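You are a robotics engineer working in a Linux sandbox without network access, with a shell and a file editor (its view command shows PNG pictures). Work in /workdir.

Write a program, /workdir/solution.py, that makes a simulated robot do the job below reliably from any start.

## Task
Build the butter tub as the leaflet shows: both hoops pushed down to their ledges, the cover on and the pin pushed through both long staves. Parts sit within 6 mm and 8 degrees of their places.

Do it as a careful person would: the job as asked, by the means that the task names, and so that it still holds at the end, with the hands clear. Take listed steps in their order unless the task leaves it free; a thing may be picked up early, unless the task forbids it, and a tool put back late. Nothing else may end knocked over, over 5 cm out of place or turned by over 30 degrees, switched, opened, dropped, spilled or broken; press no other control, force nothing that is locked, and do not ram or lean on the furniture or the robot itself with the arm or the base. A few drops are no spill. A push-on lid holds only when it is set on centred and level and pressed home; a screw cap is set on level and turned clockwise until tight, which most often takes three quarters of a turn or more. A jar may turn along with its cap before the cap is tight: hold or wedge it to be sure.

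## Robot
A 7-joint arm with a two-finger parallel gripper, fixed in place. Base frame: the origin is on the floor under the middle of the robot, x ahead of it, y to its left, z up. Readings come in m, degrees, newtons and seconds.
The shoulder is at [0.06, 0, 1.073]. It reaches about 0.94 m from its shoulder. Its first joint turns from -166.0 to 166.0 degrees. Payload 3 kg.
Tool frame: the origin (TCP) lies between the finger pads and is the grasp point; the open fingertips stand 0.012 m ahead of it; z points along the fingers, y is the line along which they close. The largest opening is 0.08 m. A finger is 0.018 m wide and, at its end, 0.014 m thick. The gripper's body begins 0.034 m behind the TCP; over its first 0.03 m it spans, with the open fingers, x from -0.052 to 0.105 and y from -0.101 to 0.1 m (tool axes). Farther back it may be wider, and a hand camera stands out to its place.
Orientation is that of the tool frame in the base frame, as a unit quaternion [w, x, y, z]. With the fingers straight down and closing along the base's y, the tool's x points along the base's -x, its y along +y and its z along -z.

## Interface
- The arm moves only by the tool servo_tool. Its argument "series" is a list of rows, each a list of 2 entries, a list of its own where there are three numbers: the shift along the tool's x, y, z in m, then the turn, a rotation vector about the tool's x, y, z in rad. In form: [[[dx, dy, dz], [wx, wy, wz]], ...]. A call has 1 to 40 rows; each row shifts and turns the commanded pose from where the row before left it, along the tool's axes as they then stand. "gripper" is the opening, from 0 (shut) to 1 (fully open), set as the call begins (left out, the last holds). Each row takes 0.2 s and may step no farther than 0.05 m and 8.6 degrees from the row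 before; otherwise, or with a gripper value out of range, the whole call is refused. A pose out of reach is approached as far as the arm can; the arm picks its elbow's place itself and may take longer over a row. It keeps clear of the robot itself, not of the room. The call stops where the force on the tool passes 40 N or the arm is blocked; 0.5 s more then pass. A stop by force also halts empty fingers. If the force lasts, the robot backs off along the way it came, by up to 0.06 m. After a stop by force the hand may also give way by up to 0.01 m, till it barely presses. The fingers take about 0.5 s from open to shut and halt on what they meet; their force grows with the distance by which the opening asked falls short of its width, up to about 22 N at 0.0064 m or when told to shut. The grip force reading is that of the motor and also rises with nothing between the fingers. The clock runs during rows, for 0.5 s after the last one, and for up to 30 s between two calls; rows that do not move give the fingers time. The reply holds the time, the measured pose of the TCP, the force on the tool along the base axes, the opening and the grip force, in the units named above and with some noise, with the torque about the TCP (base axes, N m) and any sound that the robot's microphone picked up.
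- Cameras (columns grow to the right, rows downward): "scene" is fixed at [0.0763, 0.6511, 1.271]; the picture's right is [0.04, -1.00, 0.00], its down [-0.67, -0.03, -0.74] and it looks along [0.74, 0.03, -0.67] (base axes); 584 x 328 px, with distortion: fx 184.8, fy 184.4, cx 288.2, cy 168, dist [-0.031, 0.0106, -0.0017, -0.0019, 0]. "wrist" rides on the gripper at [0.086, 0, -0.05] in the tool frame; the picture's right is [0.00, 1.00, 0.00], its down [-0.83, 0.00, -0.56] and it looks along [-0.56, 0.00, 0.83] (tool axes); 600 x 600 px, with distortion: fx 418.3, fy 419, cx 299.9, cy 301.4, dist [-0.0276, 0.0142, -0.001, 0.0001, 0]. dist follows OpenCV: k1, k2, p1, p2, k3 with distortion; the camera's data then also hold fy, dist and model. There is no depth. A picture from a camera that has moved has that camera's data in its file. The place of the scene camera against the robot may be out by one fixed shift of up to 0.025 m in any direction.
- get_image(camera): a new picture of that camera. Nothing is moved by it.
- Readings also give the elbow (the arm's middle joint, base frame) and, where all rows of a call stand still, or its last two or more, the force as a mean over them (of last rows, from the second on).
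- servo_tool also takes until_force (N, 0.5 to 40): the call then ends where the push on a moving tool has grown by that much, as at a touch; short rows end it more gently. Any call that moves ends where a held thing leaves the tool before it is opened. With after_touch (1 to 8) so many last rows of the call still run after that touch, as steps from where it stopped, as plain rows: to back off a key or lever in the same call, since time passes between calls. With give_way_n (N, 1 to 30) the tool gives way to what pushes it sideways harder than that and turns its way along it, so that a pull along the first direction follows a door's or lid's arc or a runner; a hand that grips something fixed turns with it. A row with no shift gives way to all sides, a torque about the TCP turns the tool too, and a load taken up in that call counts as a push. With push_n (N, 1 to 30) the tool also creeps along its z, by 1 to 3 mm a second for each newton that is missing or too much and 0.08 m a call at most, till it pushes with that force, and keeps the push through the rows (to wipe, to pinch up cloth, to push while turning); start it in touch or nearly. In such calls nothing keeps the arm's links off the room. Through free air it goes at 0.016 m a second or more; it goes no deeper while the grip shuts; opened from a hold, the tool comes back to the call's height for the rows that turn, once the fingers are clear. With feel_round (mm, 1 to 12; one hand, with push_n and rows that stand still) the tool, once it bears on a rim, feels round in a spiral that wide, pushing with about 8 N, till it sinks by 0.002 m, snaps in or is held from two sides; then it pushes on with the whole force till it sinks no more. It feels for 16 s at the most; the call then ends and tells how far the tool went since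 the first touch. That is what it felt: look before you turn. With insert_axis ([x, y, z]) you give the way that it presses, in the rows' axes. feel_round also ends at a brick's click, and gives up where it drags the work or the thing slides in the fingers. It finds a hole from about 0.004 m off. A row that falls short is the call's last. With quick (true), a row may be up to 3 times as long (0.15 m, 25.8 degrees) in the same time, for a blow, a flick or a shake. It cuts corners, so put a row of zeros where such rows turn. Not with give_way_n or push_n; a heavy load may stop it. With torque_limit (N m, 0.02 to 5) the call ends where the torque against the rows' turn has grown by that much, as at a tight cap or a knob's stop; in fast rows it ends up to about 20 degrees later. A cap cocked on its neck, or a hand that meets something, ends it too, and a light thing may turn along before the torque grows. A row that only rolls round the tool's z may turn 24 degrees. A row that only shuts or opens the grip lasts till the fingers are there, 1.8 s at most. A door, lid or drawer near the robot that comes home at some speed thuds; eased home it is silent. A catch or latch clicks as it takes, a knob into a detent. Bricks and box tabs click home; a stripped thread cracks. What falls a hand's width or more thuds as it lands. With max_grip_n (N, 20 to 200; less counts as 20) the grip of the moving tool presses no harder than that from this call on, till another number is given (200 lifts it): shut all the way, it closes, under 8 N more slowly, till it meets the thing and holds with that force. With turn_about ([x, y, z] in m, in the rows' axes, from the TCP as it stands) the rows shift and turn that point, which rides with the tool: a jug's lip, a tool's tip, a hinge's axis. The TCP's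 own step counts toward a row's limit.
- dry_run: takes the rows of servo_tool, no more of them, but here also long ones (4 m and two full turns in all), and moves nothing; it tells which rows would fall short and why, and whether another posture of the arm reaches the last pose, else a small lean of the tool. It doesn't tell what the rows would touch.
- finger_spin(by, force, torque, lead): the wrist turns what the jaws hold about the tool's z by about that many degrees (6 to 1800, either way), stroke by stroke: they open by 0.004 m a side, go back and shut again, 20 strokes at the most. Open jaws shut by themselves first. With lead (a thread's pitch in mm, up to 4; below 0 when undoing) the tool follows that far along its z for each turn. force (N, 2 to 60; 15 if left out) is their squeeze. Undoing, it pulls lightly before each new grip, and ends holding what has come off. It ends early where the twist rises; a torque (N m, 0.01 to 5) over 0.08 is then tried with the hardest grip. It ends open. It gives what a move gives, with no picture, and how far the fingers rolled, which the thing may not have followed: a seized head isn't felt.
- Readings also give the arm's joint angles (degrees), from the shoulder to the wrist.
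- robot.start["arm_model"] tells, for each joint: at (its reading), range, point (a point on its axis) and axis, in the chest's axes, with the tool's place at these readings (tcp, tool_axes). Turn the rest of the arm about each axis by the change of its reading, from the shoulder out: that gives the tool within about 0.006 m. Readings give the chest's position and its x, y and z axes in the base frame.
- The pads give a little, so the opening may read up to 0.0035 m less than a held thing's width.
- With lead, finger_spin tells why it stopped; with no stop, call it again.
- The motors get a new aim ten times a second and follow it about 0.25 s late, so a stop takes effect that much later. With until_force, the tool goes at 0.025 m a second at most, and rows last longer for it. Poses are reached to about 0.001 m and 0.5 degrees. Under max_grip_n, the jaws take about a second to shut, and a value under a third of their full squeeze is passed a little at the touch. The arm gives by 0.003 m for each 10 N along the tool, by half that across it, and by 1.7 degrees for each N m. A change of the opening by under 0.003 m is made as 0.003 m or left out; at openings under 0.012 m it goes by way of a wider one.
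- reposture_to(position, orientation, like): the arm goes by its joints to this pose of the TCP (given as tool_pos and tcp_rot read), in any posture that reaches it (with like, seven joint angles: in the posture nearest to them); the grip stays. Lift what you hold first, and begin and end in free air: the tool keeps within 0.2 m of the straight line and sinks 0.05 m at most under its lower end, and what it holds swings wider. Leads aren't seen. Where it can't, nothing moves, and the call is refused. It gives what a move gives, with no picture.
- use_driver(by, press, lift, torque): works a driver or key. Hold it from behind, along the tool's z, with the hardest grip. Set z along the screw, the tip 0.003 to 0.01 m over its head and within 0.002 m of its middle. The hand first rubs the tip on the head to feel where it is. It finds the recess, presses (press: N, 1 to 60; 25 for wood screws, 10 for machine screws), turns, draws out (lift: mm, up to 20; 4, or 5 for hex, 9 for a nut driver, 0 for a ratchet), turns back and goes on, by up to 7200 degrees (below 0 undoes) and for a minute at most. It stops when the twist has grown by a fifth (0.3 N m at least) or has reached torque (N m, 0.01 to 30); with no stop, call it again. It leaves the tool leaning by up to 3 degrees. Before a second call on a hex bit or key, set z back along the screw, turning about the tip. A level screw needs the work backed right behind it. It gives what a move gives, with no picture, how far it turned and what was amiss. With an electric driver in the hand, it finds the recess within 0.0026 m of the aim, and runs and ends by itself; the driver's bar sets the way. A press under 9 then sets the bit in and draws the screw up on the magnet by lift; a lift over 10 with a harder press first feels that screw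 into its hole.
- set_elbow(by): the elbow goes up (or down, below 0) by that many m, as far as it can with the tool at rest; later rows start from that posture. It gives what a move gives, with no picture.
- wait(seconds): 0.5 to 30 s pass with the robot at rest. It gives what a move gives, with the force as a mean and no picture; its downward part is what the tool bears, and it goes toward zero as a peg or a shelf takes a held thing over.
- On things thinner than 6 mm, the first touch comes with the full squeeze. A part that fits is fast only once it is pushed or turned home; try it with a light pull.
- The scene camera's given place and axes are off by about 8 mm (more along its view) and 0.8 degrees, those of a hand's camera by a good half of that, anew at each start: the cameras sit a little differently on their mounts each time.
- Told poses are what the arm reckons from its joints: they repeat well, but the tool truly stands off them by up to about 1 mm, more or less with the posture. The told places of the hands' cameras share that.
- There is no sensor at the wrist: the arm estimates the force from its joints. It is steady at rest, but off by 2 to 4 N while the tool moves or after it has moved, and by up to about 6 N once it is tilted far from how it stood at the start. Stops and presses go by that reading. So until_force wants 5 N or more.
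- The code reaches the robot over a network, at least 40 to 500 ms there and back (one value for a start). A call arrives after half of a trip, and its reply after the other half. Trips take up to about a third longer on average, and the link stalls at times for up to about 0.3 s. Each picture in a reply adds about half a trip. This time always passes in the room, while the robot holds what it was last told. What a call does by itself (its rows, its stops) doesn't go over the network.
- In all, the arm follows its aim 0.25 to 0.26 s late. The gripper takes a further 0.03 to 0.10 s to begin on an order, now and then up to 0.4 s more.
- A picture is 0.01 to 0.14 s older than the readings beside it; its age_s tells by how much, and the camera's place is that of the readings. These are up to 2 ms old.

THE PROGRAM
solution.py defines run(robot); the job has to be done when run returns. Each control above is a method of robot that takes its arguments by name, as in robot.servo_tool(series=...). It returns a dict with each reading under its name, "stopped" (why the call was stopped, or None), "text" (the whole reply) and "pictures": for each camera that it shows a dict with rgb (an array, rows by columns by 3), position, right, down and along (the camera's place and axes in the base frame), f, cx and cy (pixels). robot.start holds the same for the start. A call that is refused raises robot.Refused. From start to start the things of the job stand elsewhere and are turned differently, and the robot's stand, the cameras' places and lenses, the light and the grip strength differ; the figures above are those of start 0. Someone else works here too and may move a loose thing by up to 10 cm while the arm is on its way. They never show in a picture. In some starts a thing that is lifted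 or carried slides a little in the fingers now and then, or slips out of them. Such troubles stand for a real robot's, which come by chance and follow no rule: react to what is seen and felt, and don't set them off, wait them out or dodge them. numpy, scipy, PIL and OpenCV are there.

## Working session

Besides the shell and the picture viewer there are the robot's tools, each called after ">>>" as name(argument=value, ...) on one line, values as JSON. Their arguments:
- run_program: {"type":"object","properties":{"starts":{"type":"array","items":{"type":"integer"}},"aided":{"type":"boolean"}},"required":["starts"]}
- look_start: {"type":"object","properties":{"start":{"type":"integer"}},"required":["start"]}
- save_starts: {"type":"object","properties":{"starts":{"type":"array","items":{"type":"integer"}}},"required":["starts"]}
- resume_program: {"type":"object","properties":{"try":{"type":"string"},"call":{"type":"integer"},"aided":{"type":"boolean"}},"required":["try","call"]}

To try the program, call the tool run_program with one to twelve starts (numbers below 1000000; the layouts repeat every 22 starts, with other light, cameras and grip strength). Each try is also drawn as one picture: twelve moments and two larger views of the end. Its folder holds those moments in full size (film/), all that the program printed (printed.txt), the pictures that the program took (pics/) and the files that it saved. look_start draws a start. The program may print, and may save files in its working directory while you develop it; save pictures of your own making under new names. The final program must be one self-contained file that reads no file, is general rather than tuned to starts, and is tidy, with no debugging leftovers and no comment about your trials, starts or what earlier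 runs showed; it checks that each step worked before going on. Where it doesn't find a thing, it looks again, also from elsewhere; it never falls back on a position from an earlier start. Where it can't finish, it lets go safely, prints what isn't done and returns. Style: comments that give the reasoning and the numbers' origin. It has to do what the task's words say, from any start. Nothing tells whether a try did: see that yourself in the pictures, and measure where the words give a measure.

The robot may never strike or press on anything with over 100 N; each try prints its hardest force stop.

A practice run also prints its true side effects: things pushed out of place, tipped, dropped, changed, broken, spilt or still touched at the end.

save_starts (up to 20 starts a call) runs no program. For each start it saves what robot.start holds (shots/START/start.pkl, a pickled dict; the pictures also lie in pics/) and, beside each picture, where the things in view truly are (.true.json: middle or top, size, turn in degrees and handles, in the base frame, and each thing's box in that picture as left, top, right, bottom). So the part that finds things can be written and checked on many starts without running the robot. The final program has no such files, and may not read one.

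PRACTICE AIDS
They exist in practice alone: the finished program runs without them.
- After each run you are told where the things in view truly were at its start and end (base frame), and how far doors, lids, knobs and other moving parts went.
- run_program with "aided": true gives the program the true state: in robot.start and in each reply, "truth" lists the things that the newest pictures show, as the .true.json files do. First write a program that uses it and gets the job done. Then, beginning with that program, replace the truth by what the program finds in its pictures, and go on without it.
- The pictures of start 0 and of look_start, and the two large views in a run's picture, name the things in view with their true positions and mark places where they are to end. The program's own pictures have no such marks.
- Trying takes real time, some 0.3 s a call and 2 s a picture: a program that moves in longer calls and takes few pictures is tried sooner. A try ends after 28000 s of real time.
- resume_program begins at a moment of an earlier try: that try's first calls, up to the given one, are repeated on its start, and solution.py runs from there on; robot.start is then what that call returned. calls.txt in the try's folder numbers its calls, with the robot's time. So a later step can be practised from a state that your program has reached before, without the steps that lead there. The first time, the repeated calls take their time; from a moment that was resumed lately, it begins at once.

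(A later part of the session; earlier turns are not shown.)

```bash
cd /workdir; ls; ls dev dev/src; wc -l dev/src/*; cat dev/src/10_geometry.py dev/src/20_parts.py
```

```text
dev
lsT.py
pics
runs
shots
solution.py
start0
dev:
D1.npy
ba.py
explib.py
gfit.py
kin.py
m1.py
m2.py
m3.py
m4.py
m5.py
meas.py
mont.py
src
stave.pkl
t.py
tub.pkl

dev/src:
10_geometry.py
20_parts.py
30_arm.py
40_vision.py
60_motion.py
  177 dev/src/10_geometry.py
  180 dev/src/20_parts.py
  120 dev/src/30_arm.py
   70 dev/src/40_vision.py
  164 dev/src/60_motion.py
  711 total
import cv2
import numpy as np
from scipy.spatial.transform import Rotation

# ------------------------------------------------------------------ geometry
# Lengths are in m and angles in rad unless a name says otherwise. A pose is a
# 4 x 4 matrix. A box is a 5 x 3 array: its three axes, its middle, its half sizes.

MM = 0.001
DEG = np.pi / 180
UP = np.array([0.0, 0.0, 1.0])
norm = np.linalg.norm


def unit(v):
    v = np.asarray(v, float)
    return v / (norm(v, axis=-1, keepdims=True) + 1e-12)


def dot(a, b):
    return np.einsum("...i,...i->...", a, b)


def rot(axis, angle):
    """Rotation matrices about x, y or z (axis 0, 1, 2)."""
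    angle = np.asarray(angle, float)
    i, j = (axis + 1) % 3, (axis + 2) % 3
    R = np.zeros(angle.shape + (3, 3))
    R[..., axis, axis] = 1
    R[..., i, i] = R[..., j, j] = np.cos(angle)
    R[..., j, i] = np.sin(angle)
    R[..., i, j] = -R[..., j, i]
    return R


def from_rotvec(w):
    return Rotation.from_rotvec(w).as_matrix()


def to_rotvec(R):
    return Rotation.from_matrix(R).as_rotvec()


def axes(z, x):
    """The right-handed frame with this z, and its x as near to the given x as can be."""
    z = unit(z)
    y = unit(np.cross(z, x))
    return np.stack([np.cross(y, z), y, z + 0 * y], -1)


def pose(R=np.eye(3), p=(0, 0, 0)):
    R, p = np.asarray(R, float), np.asarray(p, float)
    T = np.zeros(np.broadcast_shapes(R.shape[:-2], p.shape[:-1]) + (4, 4))
    T[..., :3, :3], T[..., :3, 3], T[..., 3, 3] = R, p, 1
    return T


def inv(T):
    Rt = np.swapaxes(T[..., :3, :3], -1, -2)
    return pose(Rt, -(Rt @ T[..., :3, 3:])[..., 0])


def apply(T, points):
    return np.asarray(points, float) @ np.swapaxes(T[..., :3, :3], -1, -2) + (
        T[:3, 3] if T.ndim == 2 else T[..., None, :3, 3])


def shifted(T, by):
    return pose(T[..., :3, :3], T[..., :3, 3] + by)


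def heading(v):
    return np.arctan2(v[..., 1], v[..., 0])


def level_dir(angle):
    return rot(2, angle)[..., 0]


def angle_between(a, b):
    return np.arccos(np.clip(dot(unit(a), unit(b)), -1, 1))


def apart(A, B):
    """Distance and angle between two poses."""
    return norm(A[:3, 3] - B[:3, 3]), norm(to_rotvec(A[:3, :3].T @ B[:3, :3]))


def between(A, B, step, turn):
    """Poses on the straight way from A to B (A left out), at most step and turn apart."""
    w = to_rotvec(A[:3, :3].T @ B[:3, :3])
    way = B[:3, 3] - A[:3, 3]
    n = int(max(1, np.ceil(norm(way) / step), np.ceil(norm(w) / turn)))
    f = np.arange(1, n + 1)[:, None] / n
    return pose(A[:3, :3] @ from_rotvec(f * w), A[:3, 3] + f * way)


def box(x, y, z):
    """A box from its spans along x, y and z in mm."""
    lo, hi = np.sort(np.array([x, y, z], float).T, 0) * MM
    return np.vstack([np.eye(3), (lo + hi) / 2, (hi - lo) / 2])


def placed(T, boxes):
    """Boxes (n) carried by one pose or by many: the result is (..., n, 5, 3)."""
    out = boxes @ np.swapaxes(T[..., None, :3, :3], -1, -2)
    out[..., 3, :] += T[..., None, :3, 3]
    out[..., 4, :] = boxes[..., 4, :]
    return out


def grown(boxes, by):
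    out = boxes.copy()
    out[..., 4, :] += by
    return out


SIGNS = np.array([[x, y, z] for x in (-1, 1) for y in (-1, 1) for z in (-1, 1)], float)
NO_BOXES = np.zeros((0, 5, 3))


def corners(boxes):
    return boxes[..., 3:4, :] + (SIGNS * boxes[..., 4:5, :]) @ boxes[..., :3, :]


def point_gaps(points, boxes):
    """Distance of each point (n) from each box (m), 0 inside: (n, m)."""
    local = points @ boxes[:, :3].reshape(-1, 3).T - dot(boxes[:, :3], boxes[:, 3:4]).ravel()
    out = np.maximum(np.abs(local) - boxes[:, 4].ravel(), 0).reshape(len(points), len(boxes), 3)
    return np.sqrt(dot(out, out))


def pair_gaps(a, b):
    """Gap between boxes a[i] and b[i] by the 15 separating axes; below 0 where they overlap."""
    R = a[:, :3] @ np.swapaxes(b[:, :3], 1, 2)
    A = np.abs(R)
    t = dot(a[:, :3], (b[:, 3] - a[:, 3])[:, None])
    ha, hb = a[:, 4], b[:, 4]
    best = np.maximum((np.abs(t) - ha - dot(A, hb[:, None])).max(1),
                      (np.abs((t[:, None] @ R)[:, 0]) - hb - (ha[:, None] @ A)[:, 0]).max(1))
    i, j = [1, 2, 0], [2, 0, 1]
    reach = np.abs(t[:, j, None] * R[:, i] - t[:, i, None] * R[:, j])
    width = (ha[:, i, None] * A[:, j] + ha[:, j, None] * A[:, i]
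             + hb[:, None, i] * A[:, :, j] + hb[:, None, j] * A[:, :, i])
    length = np.sqrt(np.maximum(1 - R * R, 0))
    crossed = np.where(length > 0.05, (reach - width) / np.maximum(length, 0.05), -np.inf)
    return np.maximum(best, crossed.max((1, 2)))


def gaps(moving, fixed, far=0.03):
    """For each moving box, the gap to the nearest fixed box, cut off at far."""
    flat = moving.reshape(-1, 5, 3)
    out = np.full(len(flat), float(far))
    for s in range(0, len(flat), 4000):
        a = flat[s:s + 4000]
        reach = norm(a[:, 4], axis=1) + far
        lo, hi = (a[:, 3] - reach[:, None]).min(0), (a[:, 3] + reach[:, None]).max(0)
        span = (np.abs(fixed[:, :3]) * fixed[:, 4, :, None]).sum(1)
        b = fixed[((fixed[:, 3] + span > lo) & (fixed[:, 3] - span < hi)).all(1)]
        i, j = np.nonzero(point_gaps(a[:, 3], b) < reach[:, None])
        if len(i):
            np.minimum.at(out, s + i, pair_gaps(a[i], b[j]))
    return out.reshape(moving.shape[:-2])


def hidden(eye, points, boxes):
    """Which points have one of the boxes between them and the eye."""
    if not len(boxes) or not len(points):
        return np.zeros(len(points), bool)
    start = dot(boxes[:, :3], eye - boxes[:, 3:4])
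    way = ((points - eye) @ boxes[:, :3].reshape(-1, 3).T).reshape(len(points), -1, 3)
    way = 1 / np.where(np.abs(way) < 1e-9, 1e-9, way)
    mid, half = -start * way, boxes[:, 4] * np.abs(way)
    enter, leave = (mid - half).max(2), (mid + half).min(2)
    return ((enter < leave) & (enter < 1) & (leave > 0)).any(1)


# ------------------------------------------------------------------ the kit
# Sizes in mm, measured by fitting these same outlines to close pictures of the parts.


def loft(rings, caps=True):
    """Edges (start, end and both face normals) of a solid stacked from counter-clockwise rings along z."""
    S = np.asarray(rings, float) * MM
    nxt = np.roll(S, -1, 1)
    side = unit(np.cross(unit(nxt[1:] - S[:-1]), unit(S[1:] - nxt[:-1])))
    cap = np.tile(UP, (1, S.shape[1], 1))
    faces = np.concatenate([-cap if caps else side[:1], side, cap])
    groups = ((S, S[:-1]), (nxt, S[1:]), (faces[:-1], side), (faces[1:], np.roll(side, 1, 1)))
    return np.stack([np.concatenate([g.reshape(-1, 3) for g in group]) for group in groups], 1)


def outline(ring, z, inward=False):
    """The top edge of an upright wall; inward where the wall faces the ring's middle."""
    A = np.c_[ring, np.full(len(ring), z)] * MM
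    B = np.roll(A, -1, 0)
    wall = np.cross(unit(B - A), UP)
    return np.stack([A, B, np.tile(UP, (len(A), 1)), -wall if inward else wall], 1)


def circle(radius, n=48, phase=0.0):
    return radius * level_dir(phase + np.arange(n) * 2 * np.pi / n)[:, :2]


def rectangle(x, y):
    return np.array([(x[0], y[0]), (x[1], y[0]), (x[1], y[1]), (x[0], y[1])], float)


def at_height(ring, z):
    return np.c_[ring, np.full(len(ring), z)]


def carried(T, edges):
    return np.concatenate([apply(T, edges[:, :2]), edges[:, 2:] @ T[:3, :3].T], 1)


def ring_boxes(inner, outer, z, n=20):
    half = (inner + outer) / 2 * np.tan(np.pi / n)
    return placed(pose(rot(2, np.arange(n) * 2 * np.pi / n)),
                  np.array([box((inner, outer), (-half, half), z)]))[:, 0]


def disc_boxes(apothem, z, n=10):
    """A regular polygon as the union of the strips between its opposite sides."""
    half = apothem * np.tan(np.pi / n)
    return placed(pose(rot(2, np.arange(n // 2) * 2 * np.pi / n)),
                  np.array([box((-apothem, apothem), (-half, half), z)]))[:, 0]


class Shape:
    """A part's edges as sample points, the boxes round it, and boxes within it that hide its far edges."""

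    def __init__(self, name, edges, boxes, core=NO_BOXES, step=0.006):
        self.name, self.boxes, self.core = name, np.array(boxes), np.array(core)
        edges = np.concatenate(edges)
        length = norm(edges[:, 1] - edges[:, 0], axis=1)
        bend = angle_between(edges[:, 2], edges[:, 3])
        keep = (length > 1.5 * MM) & (bend > 2 * DEG)
        edges, length, bend = edges[keep], length[keep], bend[keep]
        count = np.maximum(1, np.round(length / step)).astype(int)
        e = np.repeat(np.arange(len(edges)), count)
        f = np.concatenate([(np.arange(c) + 0.5) / c for c in count])[:, None]
        self.points = edges[e, 0] + f * (edges[e, 1] - edges[e, 0])
        self.along = unit(edges[e, 1] - edges[e, 0])
        self.normals = edges[e, 2:]
        self.length = (length / count)[e]
        # The facets of a round surface show only where they form its outline.
        self.crease = bend[e] > 32 * DEG
        tips = corners(self.boxes).reshape(-1, 3)
        self.middle = (tips.min(0) + tips.max(0)) / 2


def stave_shape(name, height):
    """Origin: foot of the flat inner face. x points out of the tub and z up the stave."""
    def section(z, thick, cut=0.0, inner=0.0):
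        # The sides are bevelled by 18 degrees (ten staves); the outer face is an arc.
        corner = thick - 3.1 * (56 + thick) / 70
        half = [17.5 + 0.325 * x - cut for x in (inner, corner)]
        arc = [(thick - (thick - corner) * s * s, half[1] * s, z) for s in np.linspace(-1, 1, 5)]
        return [(inner, half[0], z), (inner, -half[0], z)] + arc

    edges = [loft([section(0, 12.7, 2.7, 2.3), section(5.5, 14), section(52, 14), section(55, 11),
                   section(95, 11), section(98, 8), section(height - 5, 8), section(height, 6)])]
    if name == "long stave":
        for x, sign in ((0, -1), (8, 1)):
            rim = outline(circle(HOLE_RADIUS / MM, 12), 0, inward=True)
            edges.append(carried(pose(axes((sign, 0, 0), UP), (x * MM, 0, HOLE_HEIGHT)), rim))
    steps = ((14, 21, (0, 55)), (11, 20, (55, 98)), (8, 19.2, (98, height)))
    shape = Shape(name, edges, [box((0, t), (-w, w), z) for t, w, z in steps],
                  [box((0.4, t - 3.2), (-17.3, 17.3), (max(z[0] - 3, 5), z[1] - 3)) for t, _, z in steps])
    shape.height = height * MM
    return shape


def hoop_shape(name, inner):
    """Origin: middle of the lower rim. The wall is 4.5 mm thick and 17 mm high."""
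    outer = inner + 4.5
    rims = np.concatenate([outline(circle(outer), 17), outline(circle(inner), 17, inward=True)])
    lower = carried(pose(rot(0, np.pi), (0, 0, 17 * MM)), rims)
    shape = Shape(name, [rims, lower], ring_boxes(inner, outer, (0, 17)),
                  ring_boxes(inner + 1, outer - 1.5, (1, 16)), step=0.009)
    shape.radius = (inner + outer) / 2 * MM
    return shape


def cover_shape():
    """Origin: middle of the plug's underside. x runs along the handle, from flat to flat."""
    first = np.arccos(53.4 / 62.9)
    angles = np.linspace(first, np.pi - first, 15)
    rim = 62.9 * level_dir(np.r_[angles, angles + np.pi])[:, :2]
    handle = rectangle((-39.5, 39.5), (-7.4, 7.4))
    edges = [loft([at_height(rim, 8), at_height(rim, 17)]),
             loft([at_height(handle, 17), at_height(handle, 32)], caps=False)]
    grip = box((-39.5, 39.5), (-7.4, 7.4), (17, 32))
    boxes = [grip, box((-53.4, 53.4), (-40, 40), (0, 17)), box((-42, 42), (-54, 54), (0, 17)),
             box((-25, 25), (-62, 62), (8, 17))]
    core = [grown(grip, -0.5 * MM), box((-52, 52), (-33, 33), (9, 16.5)), box((-33, 33), (-52, 52), (9, 16.5))]
    return Shape("cover", edges, boxes, core, step=0.008)


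def pin_shape():
    """Origin: the tip. z runs to the head."""
    profile = ((3, 0), (5, 5), (5, 145), (9.9, 145.01), (9.9, 171.5))
    return Shape("pin", [loft([at_height(circle(r, 20), z) for r, z in profile])],
                 [box((-5, 5), (-5, 5), (0, 145)), box((-9.5, 9.5), (-9.5, 9.5), (145, 171.5))],
                 [box((-3.3, 3.3), (-3.3, 3.3), (1, 146)), box((-6.8, 6.8), (-6.8, 6.8), (145.5, 171))])


def bottom_shape():
    """Origin: middle of the underside. x points at one of the ten flats of the floor."""
    floor = circle(53.1 / np.cos(np.pi / 10), 10, np.pi / 10)
    edges = [outline(floor, 26), outline(circle(74.5), 28), outline(circle(71.05), 28, inward=True)]
    return Shape("tub bottom", edges,
                 np.concatenate([ring_boxes(71, 74.5, (0, 28)), disc_boxes(54.5, (0, 26))]), step=0.008)


def board_shape():
    """Origin: on the board's face where the tub belongs. The two racks lie toward -x."""
    edges = [outline(rectangle((-430, 430), (-215, 115)), 0)]
    boxes = [box((-430, 430), (-215, 115), (-12, 0))]
    for y in RACK_ROWS:
        edges.append(outline(rectangle((-400, -130), (y - 31, y + 31)), RACK_HEIGHT))
        boxes.append(box((-400, -130), (y - 31, y + 31), (0, RACK_HEIGHT)))
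        edges += [outline(rectangle((x - 8, x + 8), (y - 23.5, y + 23.5)), RACK_HEIGHT, inward=True)
                  for x in RACK_SLOTS]
    boxes += [box((x - 6, x + 6), (-176, -146), (0, 23)) for x in (-47, 30)]     # the pin's rests
    return Shape("board", edges, boxes, step=0.012)


RACK_ROWS, RACK_SLOTS, RACK_HEIGHT = (5, -135), (-375, -320, -265, -210, -155), 21.5
BOARD_THICKNESS = 0.010
HOLE_HEIGHT, HOLE_RADIUS = 0.160, 0.0065
SHORT, LONG = stave_shape("short stave", 125), stave_shape("long stave", 180)
LIGHT_HOOP, DARK_HOOP = hoop_shape("light hoop", 66.6), hoop_shape("dark hoop", 63.6)
COVER, PIN, BOTTOM, BOARD = cover_shape(), pin_shape(), bottom_shape(), board_shape()


class Part:
    """A shape and the pose at which it was last seen."""

    def __init__(self, shape, T):
        self.shape, self.T = shape, T
        self.score = 0.0

    @property
    def boxes(self):
        return placed(self.T, self.shape.boxes)

    @property
    def middle(self):
        return apply(self.T, self.shape.middle)


def boxes_of(parts):
    return np.concatenate([NO_BOXES] + [part.boxes for part in parts])
```

```bash
cd /workdir; cat dev/src/30_arm.py dev/src/40_vision.py dev/src/60_motion.py
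```

```text
# ------------------------------------------------------------------ the arm's kinematics and bulk
# Link vectors with all joints at 0, as they follow from robot.start["arm_model"].

SHOULDER = np.array([0.06, 0.0, 1.073])
UPPER_ARM = np.array([0.0825, 0.0, 0.316])
FOREARM = np.array([-0.0825, 0.0, 0.384])
WRIST_TO_TCP = np.array([-0.088, 0.0, 0.207])
LIMITS = DEG * np.array([[-164, 164], [-99, 99], [-164, 164], [6, 174],
                         [-164, 164], [-33, 179], [-209, 119]], float)
FULL_OPENING = 0.08

# The hand in the tool frame. The outer spans are the data sheet's; the steps
# between them were measured in pictures of the hand.
HAND = np.array([
    box((-21, 21), (-101, 101), (-64, -34)),     # body, near the fingers
    box((-32, 32), (-104, 102), (-104, -64)),    # body, behind
    box((-52, -20), (-23, 23), (-95, -46)),      # box on its back
    box((72, 106), (-17, 17), (-85, -44)),       # camera
    box((30, 80), (-8, 8), (-108, -66)),         # camera's stalk
    box((-45, 45), (-102, 45), (-158, -100)),    # flange with its grip
])
WRIST_BULK = np.array([box((-132, 48), (-56, 56), (-82, 51))])
FOREARM_BULK = np.array([box((-56, 56), (-60, 130), (-260, 53))])
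# The robot's own column and the camera pole behind it, in the base frame.
ROBOT_BULK = np.array([box((-160, 160), (-150, 150), (600, 1200))])
# The wrist camera in the tool frame: its right, down and along axes and its place.
CAMERA = pose(axes((-0.56, 0, 0.83), (0, 1, 0)), (0.086, 0, -0.05))


def fingers(opening):
    """Each finger as three boxes: it is 14 mm thick at its end and 27 mm at its root."""
    y = opening / 2 / MM
    return np.array([box((-w, w), (s * y, s * (y + thick)), z) for s in (-1, 1)
                     for w, thick, z in ((9, 14, (0, 12)), (9.5, 18, (-12, 0)), (11, 27, (-34, -12)))])


def hand_boxes(opening):
    return np.concatenate([fingers(opening), HAND])


def chain(q):
    """The frames after each joint, and the places of elbow, wrist and TCP."""
    frames = [rot(2, q[..., 0])]
    for joint, axis in enumerate((1, 2, 1, 2, 1, 2), 1):
        frames.append(frames[-1] @ rot(axis, q[..., joint]))
    elbow = SHOULDER + frames[2] @ UPPER_ARM
    wrist = elbow + frames[3] @ FOREARM
    return frames, elbow, wrist, wrist + frames[5] @ WRIST_TO_TCP


def tool_pose(q):
    frames, _, _, tcp = chain(q)
    return pose(frames[6], tcp)


def link_boxes(q):
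    frames, _, wrist, _ = chain(q)
    return np.concatenate([placed(pose(frames[5], wrist), WRIST_BULK),
                           placed(pose(frames[4], wrist), FOREARM_BULK)], -3)


def joint_room(q):
    return np.minimum(q - LIMITS[:, 0], LIMITS[:, 1] - q)


def posture_cost(q):
    """Low for an upright elbow, far from the joints' stops and from full stretch (joint 4 at 27 degrees)."""
    return (0.5 * q[..., 2] ** 2 + 0.1 * q[..., 4] ** 2
            + 15 * (np.maximum(0, 0.35 - joint_room(q)) ** 2).sum(-1)
            + 8 * np.maximum(0, 55 * DEG - q[..., 3]) ** 2)


def postures(T, steps=110):
    """All postures that reach a pose, best first. For a given joint 7 the rest has a closed form."""
    q7 = np.linspace(*LIMITS[6], steps)
    R6 = T[:3, :3] @ rot(2, -q7)
    to_wrist = T[:3, 3] - R6 @ WRIST_TO_TCP - SHOULDER
    a, b = norm(UPPER_ARM), norm(FOREARM)
    straight = np.arctan2(UPPER_ARM[0], UPPER_ARM[2]) - np.arctan2(FOREARM[0], FOREARM[2])
    with np.errstate(invalid="ignore"):
        q4 = straight + np.arccos((dot(to_wrist, to_wrist) - a * a - b * b) / (2 * a * b))
        in4 = rot(1, -q4) @ UPPER_ARM + FOREARM
        in6 = (to_wrist[:, None] @ R6)[:, 0]
        q5 = np.arcsin(-in6[:, 1] / in4[:, 0])
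    k = np.tile(np.flatnonzero(np.isfinite(q5)), 2)
    q5 = q5[k]
    q5[len(k) // 2:] = -q5[len(k) // 2:] % (2 * np.pi) - np.pi
    q6 = np.arctan2(in4[k, 0] * np.cos(q5), in4[k, 2]) - np.arctan2(in6[k, 0], in6[k, 2])
    q6 = (q6 + np.pi / 2) % (2 * np.pi) - np.pi / 2
    R3 = R6[k] @ rot(1, -q6) @ rot(2, -q5) @ rot(1, -q4[k])
    q = np.concatenate([np.stack([
        np.arctan2(s * R3[:, 1, 2], s * R3[:, 0, 2]), s * np.arccos(np.clip(R3[:, 2, 2], -1, 1)),
        np.arctan2(s * R3[:, 2, 1], -s * R3[:, 2, 0]), q4[k], q5, q6, q7[k]], -1) for s in (1, -1)])
    q = q[(joint_room(q).min(1) > 6 * DEG) & (q[:, 3] > 36 * DEG) & (np.abs(q[:, 2]) < 75 * DEG)]
    return q[np.argsort(posture_cost(q))]


def follow(q, poses):
    """The postures along close-set poses by least joint motion, as the servo goes; None if it cannot."""
    out = []
    for T in poses:
        before = q
        for _ in range(6):
            frames, elbow, wrist, tcp = chain(q)
            E = T[:3, :3] @ frames[6].T
            error = np.r_[T[:3, 3] - tcp, (E - E.T)[[2, 0, 1], [1, 2, 0]] / 2]
            if norm(error) < 0.002:
                break
            spin = np.array([F[:, 2 - k % 2] for k, F in enumerate(frames)])
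            lever = tcp - np.array([SHOULDER, SHOULDER, SHOULDER, elbow, wrist, wrist, tcp])
            J = np.hstack([np.cross(spin, lever), spin]).T
            q = q + J.T @ np.linalg.solve(J @ J.T + 1e-4 * np.eye(6), error)
        else:
            return None
        if joint_room(q).min() < 2 * DEG or q[3] < 32 * DEG or np.abs(q - before).max() > 25 * DEG:
            return None
        out.append(q)
    return np.array(out)


# ------------------------------------------------------------------ pictures, and fitting outlines to them


class Mount:
    """How far the hand camera truly sits from its told place, in its own axes."""

    def __init__(self):
        self.offset = np.eye(4)


class View:
    """A picture with its lens distortion taken out, and the camera's pose."""

    def __init__(self, picture, mount=None, opening=None):
        rgb = np.asarray(picture["rgb"])
        self.size = np.array(rgb.shape[1::-1])
        self.f = np.array([picture["f"], picture.get("fy", picture["f"])])
        self.centre = np.array([picture["cx"], picture["cy"]])
        K = np.array([[self.f[0], 0, self.centre[0]], [0, self.f[1], self.centre[1]], [0, 0, 1]])
        self.rgb = cv2.undistort(rgb, K, np.array(picture.get("dist", np.zeros(5)), float))
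        frame = np.column_stack([picture[k] for k in ("right", "down", "along")])
        self.told = pose(Rotation.from_matrix(frame).as_matrix(), picture["position"])
        self.mount = mount or Mount()
        self.free = np.zeros(rgb.shape[:2], np.uint8)
        self.free[5:-5, 5:-5] = 1
        if opening is not None:
            self.blank(placed(self.told @ inv(CAMERA), grown(fingers(opening), 2 * MM)))
        # Brightness and two colour differences: wood on wood may differ in colour alone.
        mix = np.float32([[0.3, 0.55, 0.15], [1, -1, 0], [0, -1, 1]])
        self.colour = cv2.transform(cv2.GaussianBlur(self.rgb.astype(np.float32), (0, 0), 0.7), mix)

    @property
    def T(self):
        return self.told @ self.mount.offset

    @property
    def eye(self):
        return self.T[:3, 3]

    def blank(self, boxes):
        """Leave out what these boxes cover."""
        for tips in corners(boxes):
            cv2.fillConvexPoly(self.free, cv2.convexHull(self.pixels(tips).astype(np.int32)), 0)

    def local(self, points):
        T = self.T
        return (points - T[:3, 3]) @ T[:3, :3]

    def pixels(self, points):
        X = self.local(points)
        return X[..., :2] / np.maximum(X[..., 2:], 1e-3) * self.f + self.centre

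    def rays(self, pixels):
        flat = (pixels - self.centre) / self.f
        return np.concatenate([flat, np.ones_like(flat[..., :1])], -1) @ self.T[:3, :3].T

    def lookup(self, image, pixels):
        """The image's values at the nearest pixels; beyond the picture, those at its border."""
        u = np.clip(pixels + 0.5, 0, self.size - 1).astype(int)
        return image[u[..., 1], u[..., 0]]

    def shows(self, points):
        return self.lookup(self.free, self.pixels(points)) > 0

    def sample(self, pixels, image=None):
        """Interpolated values on a grid of pixels (rows, columns, 2)."""
        return cv2.remap(self.colour if image is None else image, pixels.astype(np.float32), None,
                         cv2.INTER_LINEAR, borderMode=cv2.BORDER_REPLICATE)


# ------------------------------------------------------------------ moving the arm


class Trouble(Exception):
    """A step did not go as planned; the caller looks again and tries anew."""


class Arm:
    """The robot's controls in terms of poses in the base frame."""

    def __init__(self, robot):
        self.robot = robot
        self.mount = Mount()
        self.note(robot.start)

    def note(self, reply):
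        w, x, y, z = reply["tcp_rot"]
        self.T = pose(Rotation.from_quat([x, y, z, w]).as_matrix(), reply["tool_pos"])
        self.q = np.array(reply["joint angles"]) * DEG
        self.opening = reply["finger_gap"]
        self.force = np.array(reply.get("mean force", reply["force"]))
        self.stopped = reply["stopped"]

    def call(self, control, **arguments):
        try:
            self.note(getattr(self.robot, control)(**arguments))
        except self.robot.Refused as refusal:
            raise Trouble(f"{control} was refused: {refusal}") from refusal

    def servo(self, *goals, step=0.04, turn=8 * DEG, rest=0, **options):
        """Straight ways from goal to goal, in rows of 0.2 s, and so many rows at rest after them."""
        rows, here = [], self.T
        for goal in goals:
            for T in between(here, goal, step, turn):
                move = inv(here) @ T
                rows.append([move[:3, 3].tolist(), to_rotvec(move[:3, :3]).tolist()])
                here = T
        rows += [[[0.0] * 3, [0.0] * 3]] * rest
        for first in range(0, len(rows), 40):
            self.call("servo_tool", series=rows[first:first + 40], **options)
            if self.stopped:
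                break

    def grip(self, opening, **options):
        self.servo(rest=1, gripper=float(np.clip(opening / FULL_OPENING, 0, 1)), **options)

    def swing(self, q):
        """Go by the joints. Pieces of 80 degrees at most keep the tool on the way that was checked."""
        start = self.q
        pieces = int(np.ceil(np.abs((q - start) * [1, 1, 1, 1, 1, 1, 0.5]).max() / (80 * DEG)))
        for k in range(1, pieces + 1):
            via = start + (q - start) * k / pieces
            T = tool_pose(via)
            x, y, z, w = Rotation.from_matrix(T[:3, :3]).as_quat().tolist()
            self.call("reposture_to", position=T[:3, 3].tolist(), orientation=[w, x, y, z],
                      like=(via / DEG).tolist())
            if self.stopped:
                raise Trouble(f"the arm was stopped on its way: {self.stopped}")

    def picture(self):
        return View(self.robot.get_image(camera="wrist")["pictures"]["wrist"], self.mount, self.opening)


def room_on_way(q, tool, obstacles, far=0.03):
    """The least gap of the tool's boxes and the wrist's links over a run of postures."""
    boxes = np.concatenate([placed(tool_pose(q), tool), link_boxes(q)], -3)
    return gaps(boxes, obstacles, far).min()


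def joint_line(a, b):
    n = int(np.ceil(np.abs(b - a).max() / (4 * DEG))) + 2
    return np.linspace(a, b, n)


def straight_way(q, goal, tool, obstacles, margin):
    """The postures of a straight servo move if it keeps the margin, or the gap it starts with; else None."""
    way = follow(q, between(tool_pose(q), goal, 0.02, 8 * DEG))
    if way is None:
        return None
    margin = min(margin, room_on_way(q, tool, obstacles) - 0.5 * MM, room_on_way(way[-1], tool, obstacles) - 0.5 * MM)
    return way if room_on_way(way, tool, obstacles) >= margin else None


def ways_up(q, tool, obstacles):
    """Postures that a straight move up from q reaches, lowest first; far out it also draws the hand in."""
    T = tool_pose(q)
    inward = unit((SHOULDER - T[:3, 3]) * [1, 1, 0])
    found = [q]
    for rise in (0.05, 0.1, 0.16, 0.22, 0.3):
        for pull in (0, 0.35, 0.8, -0.4):
            way = straight_way(q, shifted(T, rise * (UP + pull * inward)), tool, obstacles, 0.01)
            if way is not None:
                found.append(way[-1])
                break
    return found


def route(start, goal, tool, obstacles):
    """A clear way between two postures: [] for a straight move, else the postures between which to swing."""
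    way = straight_way(start, tool_pose(goal), tool, obstacles, 0.02)
    if way is not None and np.abs(way[-1] - goal)[3:].max() < 8 * DEG:
        return []
    ups, downs = ways_up(start, tool, obstacles), ways_up(goal, tool, obstacles)
    pairs = sorted(((i, j) for i in range(len(ups)) for j in range(len(downs))), key=sum)
    for i, j in pairs:
        if room_on_way(joint_line(ups[i], downs[j]), tool, obstacles, 0.05) > 0.035:
            return [ups[i], downs[j]]
    # Failing that, swing by way of a posture with the hand high, level and drawn in.
    for i, j in pairs[::-1][:4]:
        high = np.array([(start[0] + goal[0]) / 2, -10 * DEG, 0, 95 * DEG, 0, 95 * DEG, (start[6] + goal[6]) / 2])
        line = np.concatenate([joint_line(ups[i], high), joint_line(high, downs[j])])
        if room_on_way(line, tool, obstacles, 0.05) > 0.025:
            return [ups[i], high, downs[j]]
    return None


def travel(arm, q, goal, tool, obstacles):
    """Bring the tool to the goal pose in about the posture q."""
    stops = route(arm.q, q, tool, obstacles)
    if stops is None:
        raise Trouble("no clear way for the arm")
    if stops:
        if np.abs(stops[0] - arm.q).max() > 1e-6:
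            arm.servo(tool_pose(stops[0]))
        for stop in stops[1:]:
            if not arm.stopped:
                arm.swing(stop)
    if not arm.stopped and np.any(np.greater(apart(arm.T, goal), (1.5 * MM, 1 * DEG))):
        arm.servo(goal)
    if arm.stopped or apart(arm.T, goal)[0] > 6 * MM:
        raise Trouble(f"the arm did not get there: {arm.stopped}")


def viewpoints(arm, eye, target, tool, obstacles, rolls=None):
    """Postures that put the camera at the eye, looking at the target, the nearest first."""
    look = unit(target - eye)
    base = axes(look, np.cross(eye - SHOULDER, UP))
    found = []
    for roll in np.arange(-180, 180, 20) * DEG if rolls is None else rolls:
        T = pose(base @ rot(2, roll), eye) @ inv(CAMERA)
        q = postures(T)
        if len(q):
            cost = posture_cost(q) + 0.5 * np.abs((q - arm.q) * [1, 1, 1, 1, 1, 1, 0.6]).max(1)
            found.append((cost.min(), q[cost.argmin()], T))
    found.sort(key=lambda f: f[0])
    return (f for f in found if room_on_way(f[1], tool, obstacles) > 0.02)


def look(arm, eye, target, obstacles, rolls=None):
    """Take a picture from about this eye: nearer the robot or higher where it has to be. None if there is no way."""
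    tool = hand_boxes(arm.opening)
    inward = unit((SHOULDER - eye) * [1, 1, 0])
    for pull, rise in ((0, 0), (0, 0.04), (0.05, 0), (0.05, 0.06), (0.1, 0), (0.1, 0.1), (0.16, 0.03), (0.24, 0.03)):
        for _, (_, q, T) in zip(range(2), viewpoints(arm, eye + pull * inward + rise * UP, target, tool, obstacles, rolls)):
            try:
                travel(arm, q, T, tool, obstacles)
            except Trouble:
                continue
            # A picture may be 0.14 s older than its readings, so the hand has to be at rest.
            arm.servo(rest=1)
            return arm.picture()
    return None
```

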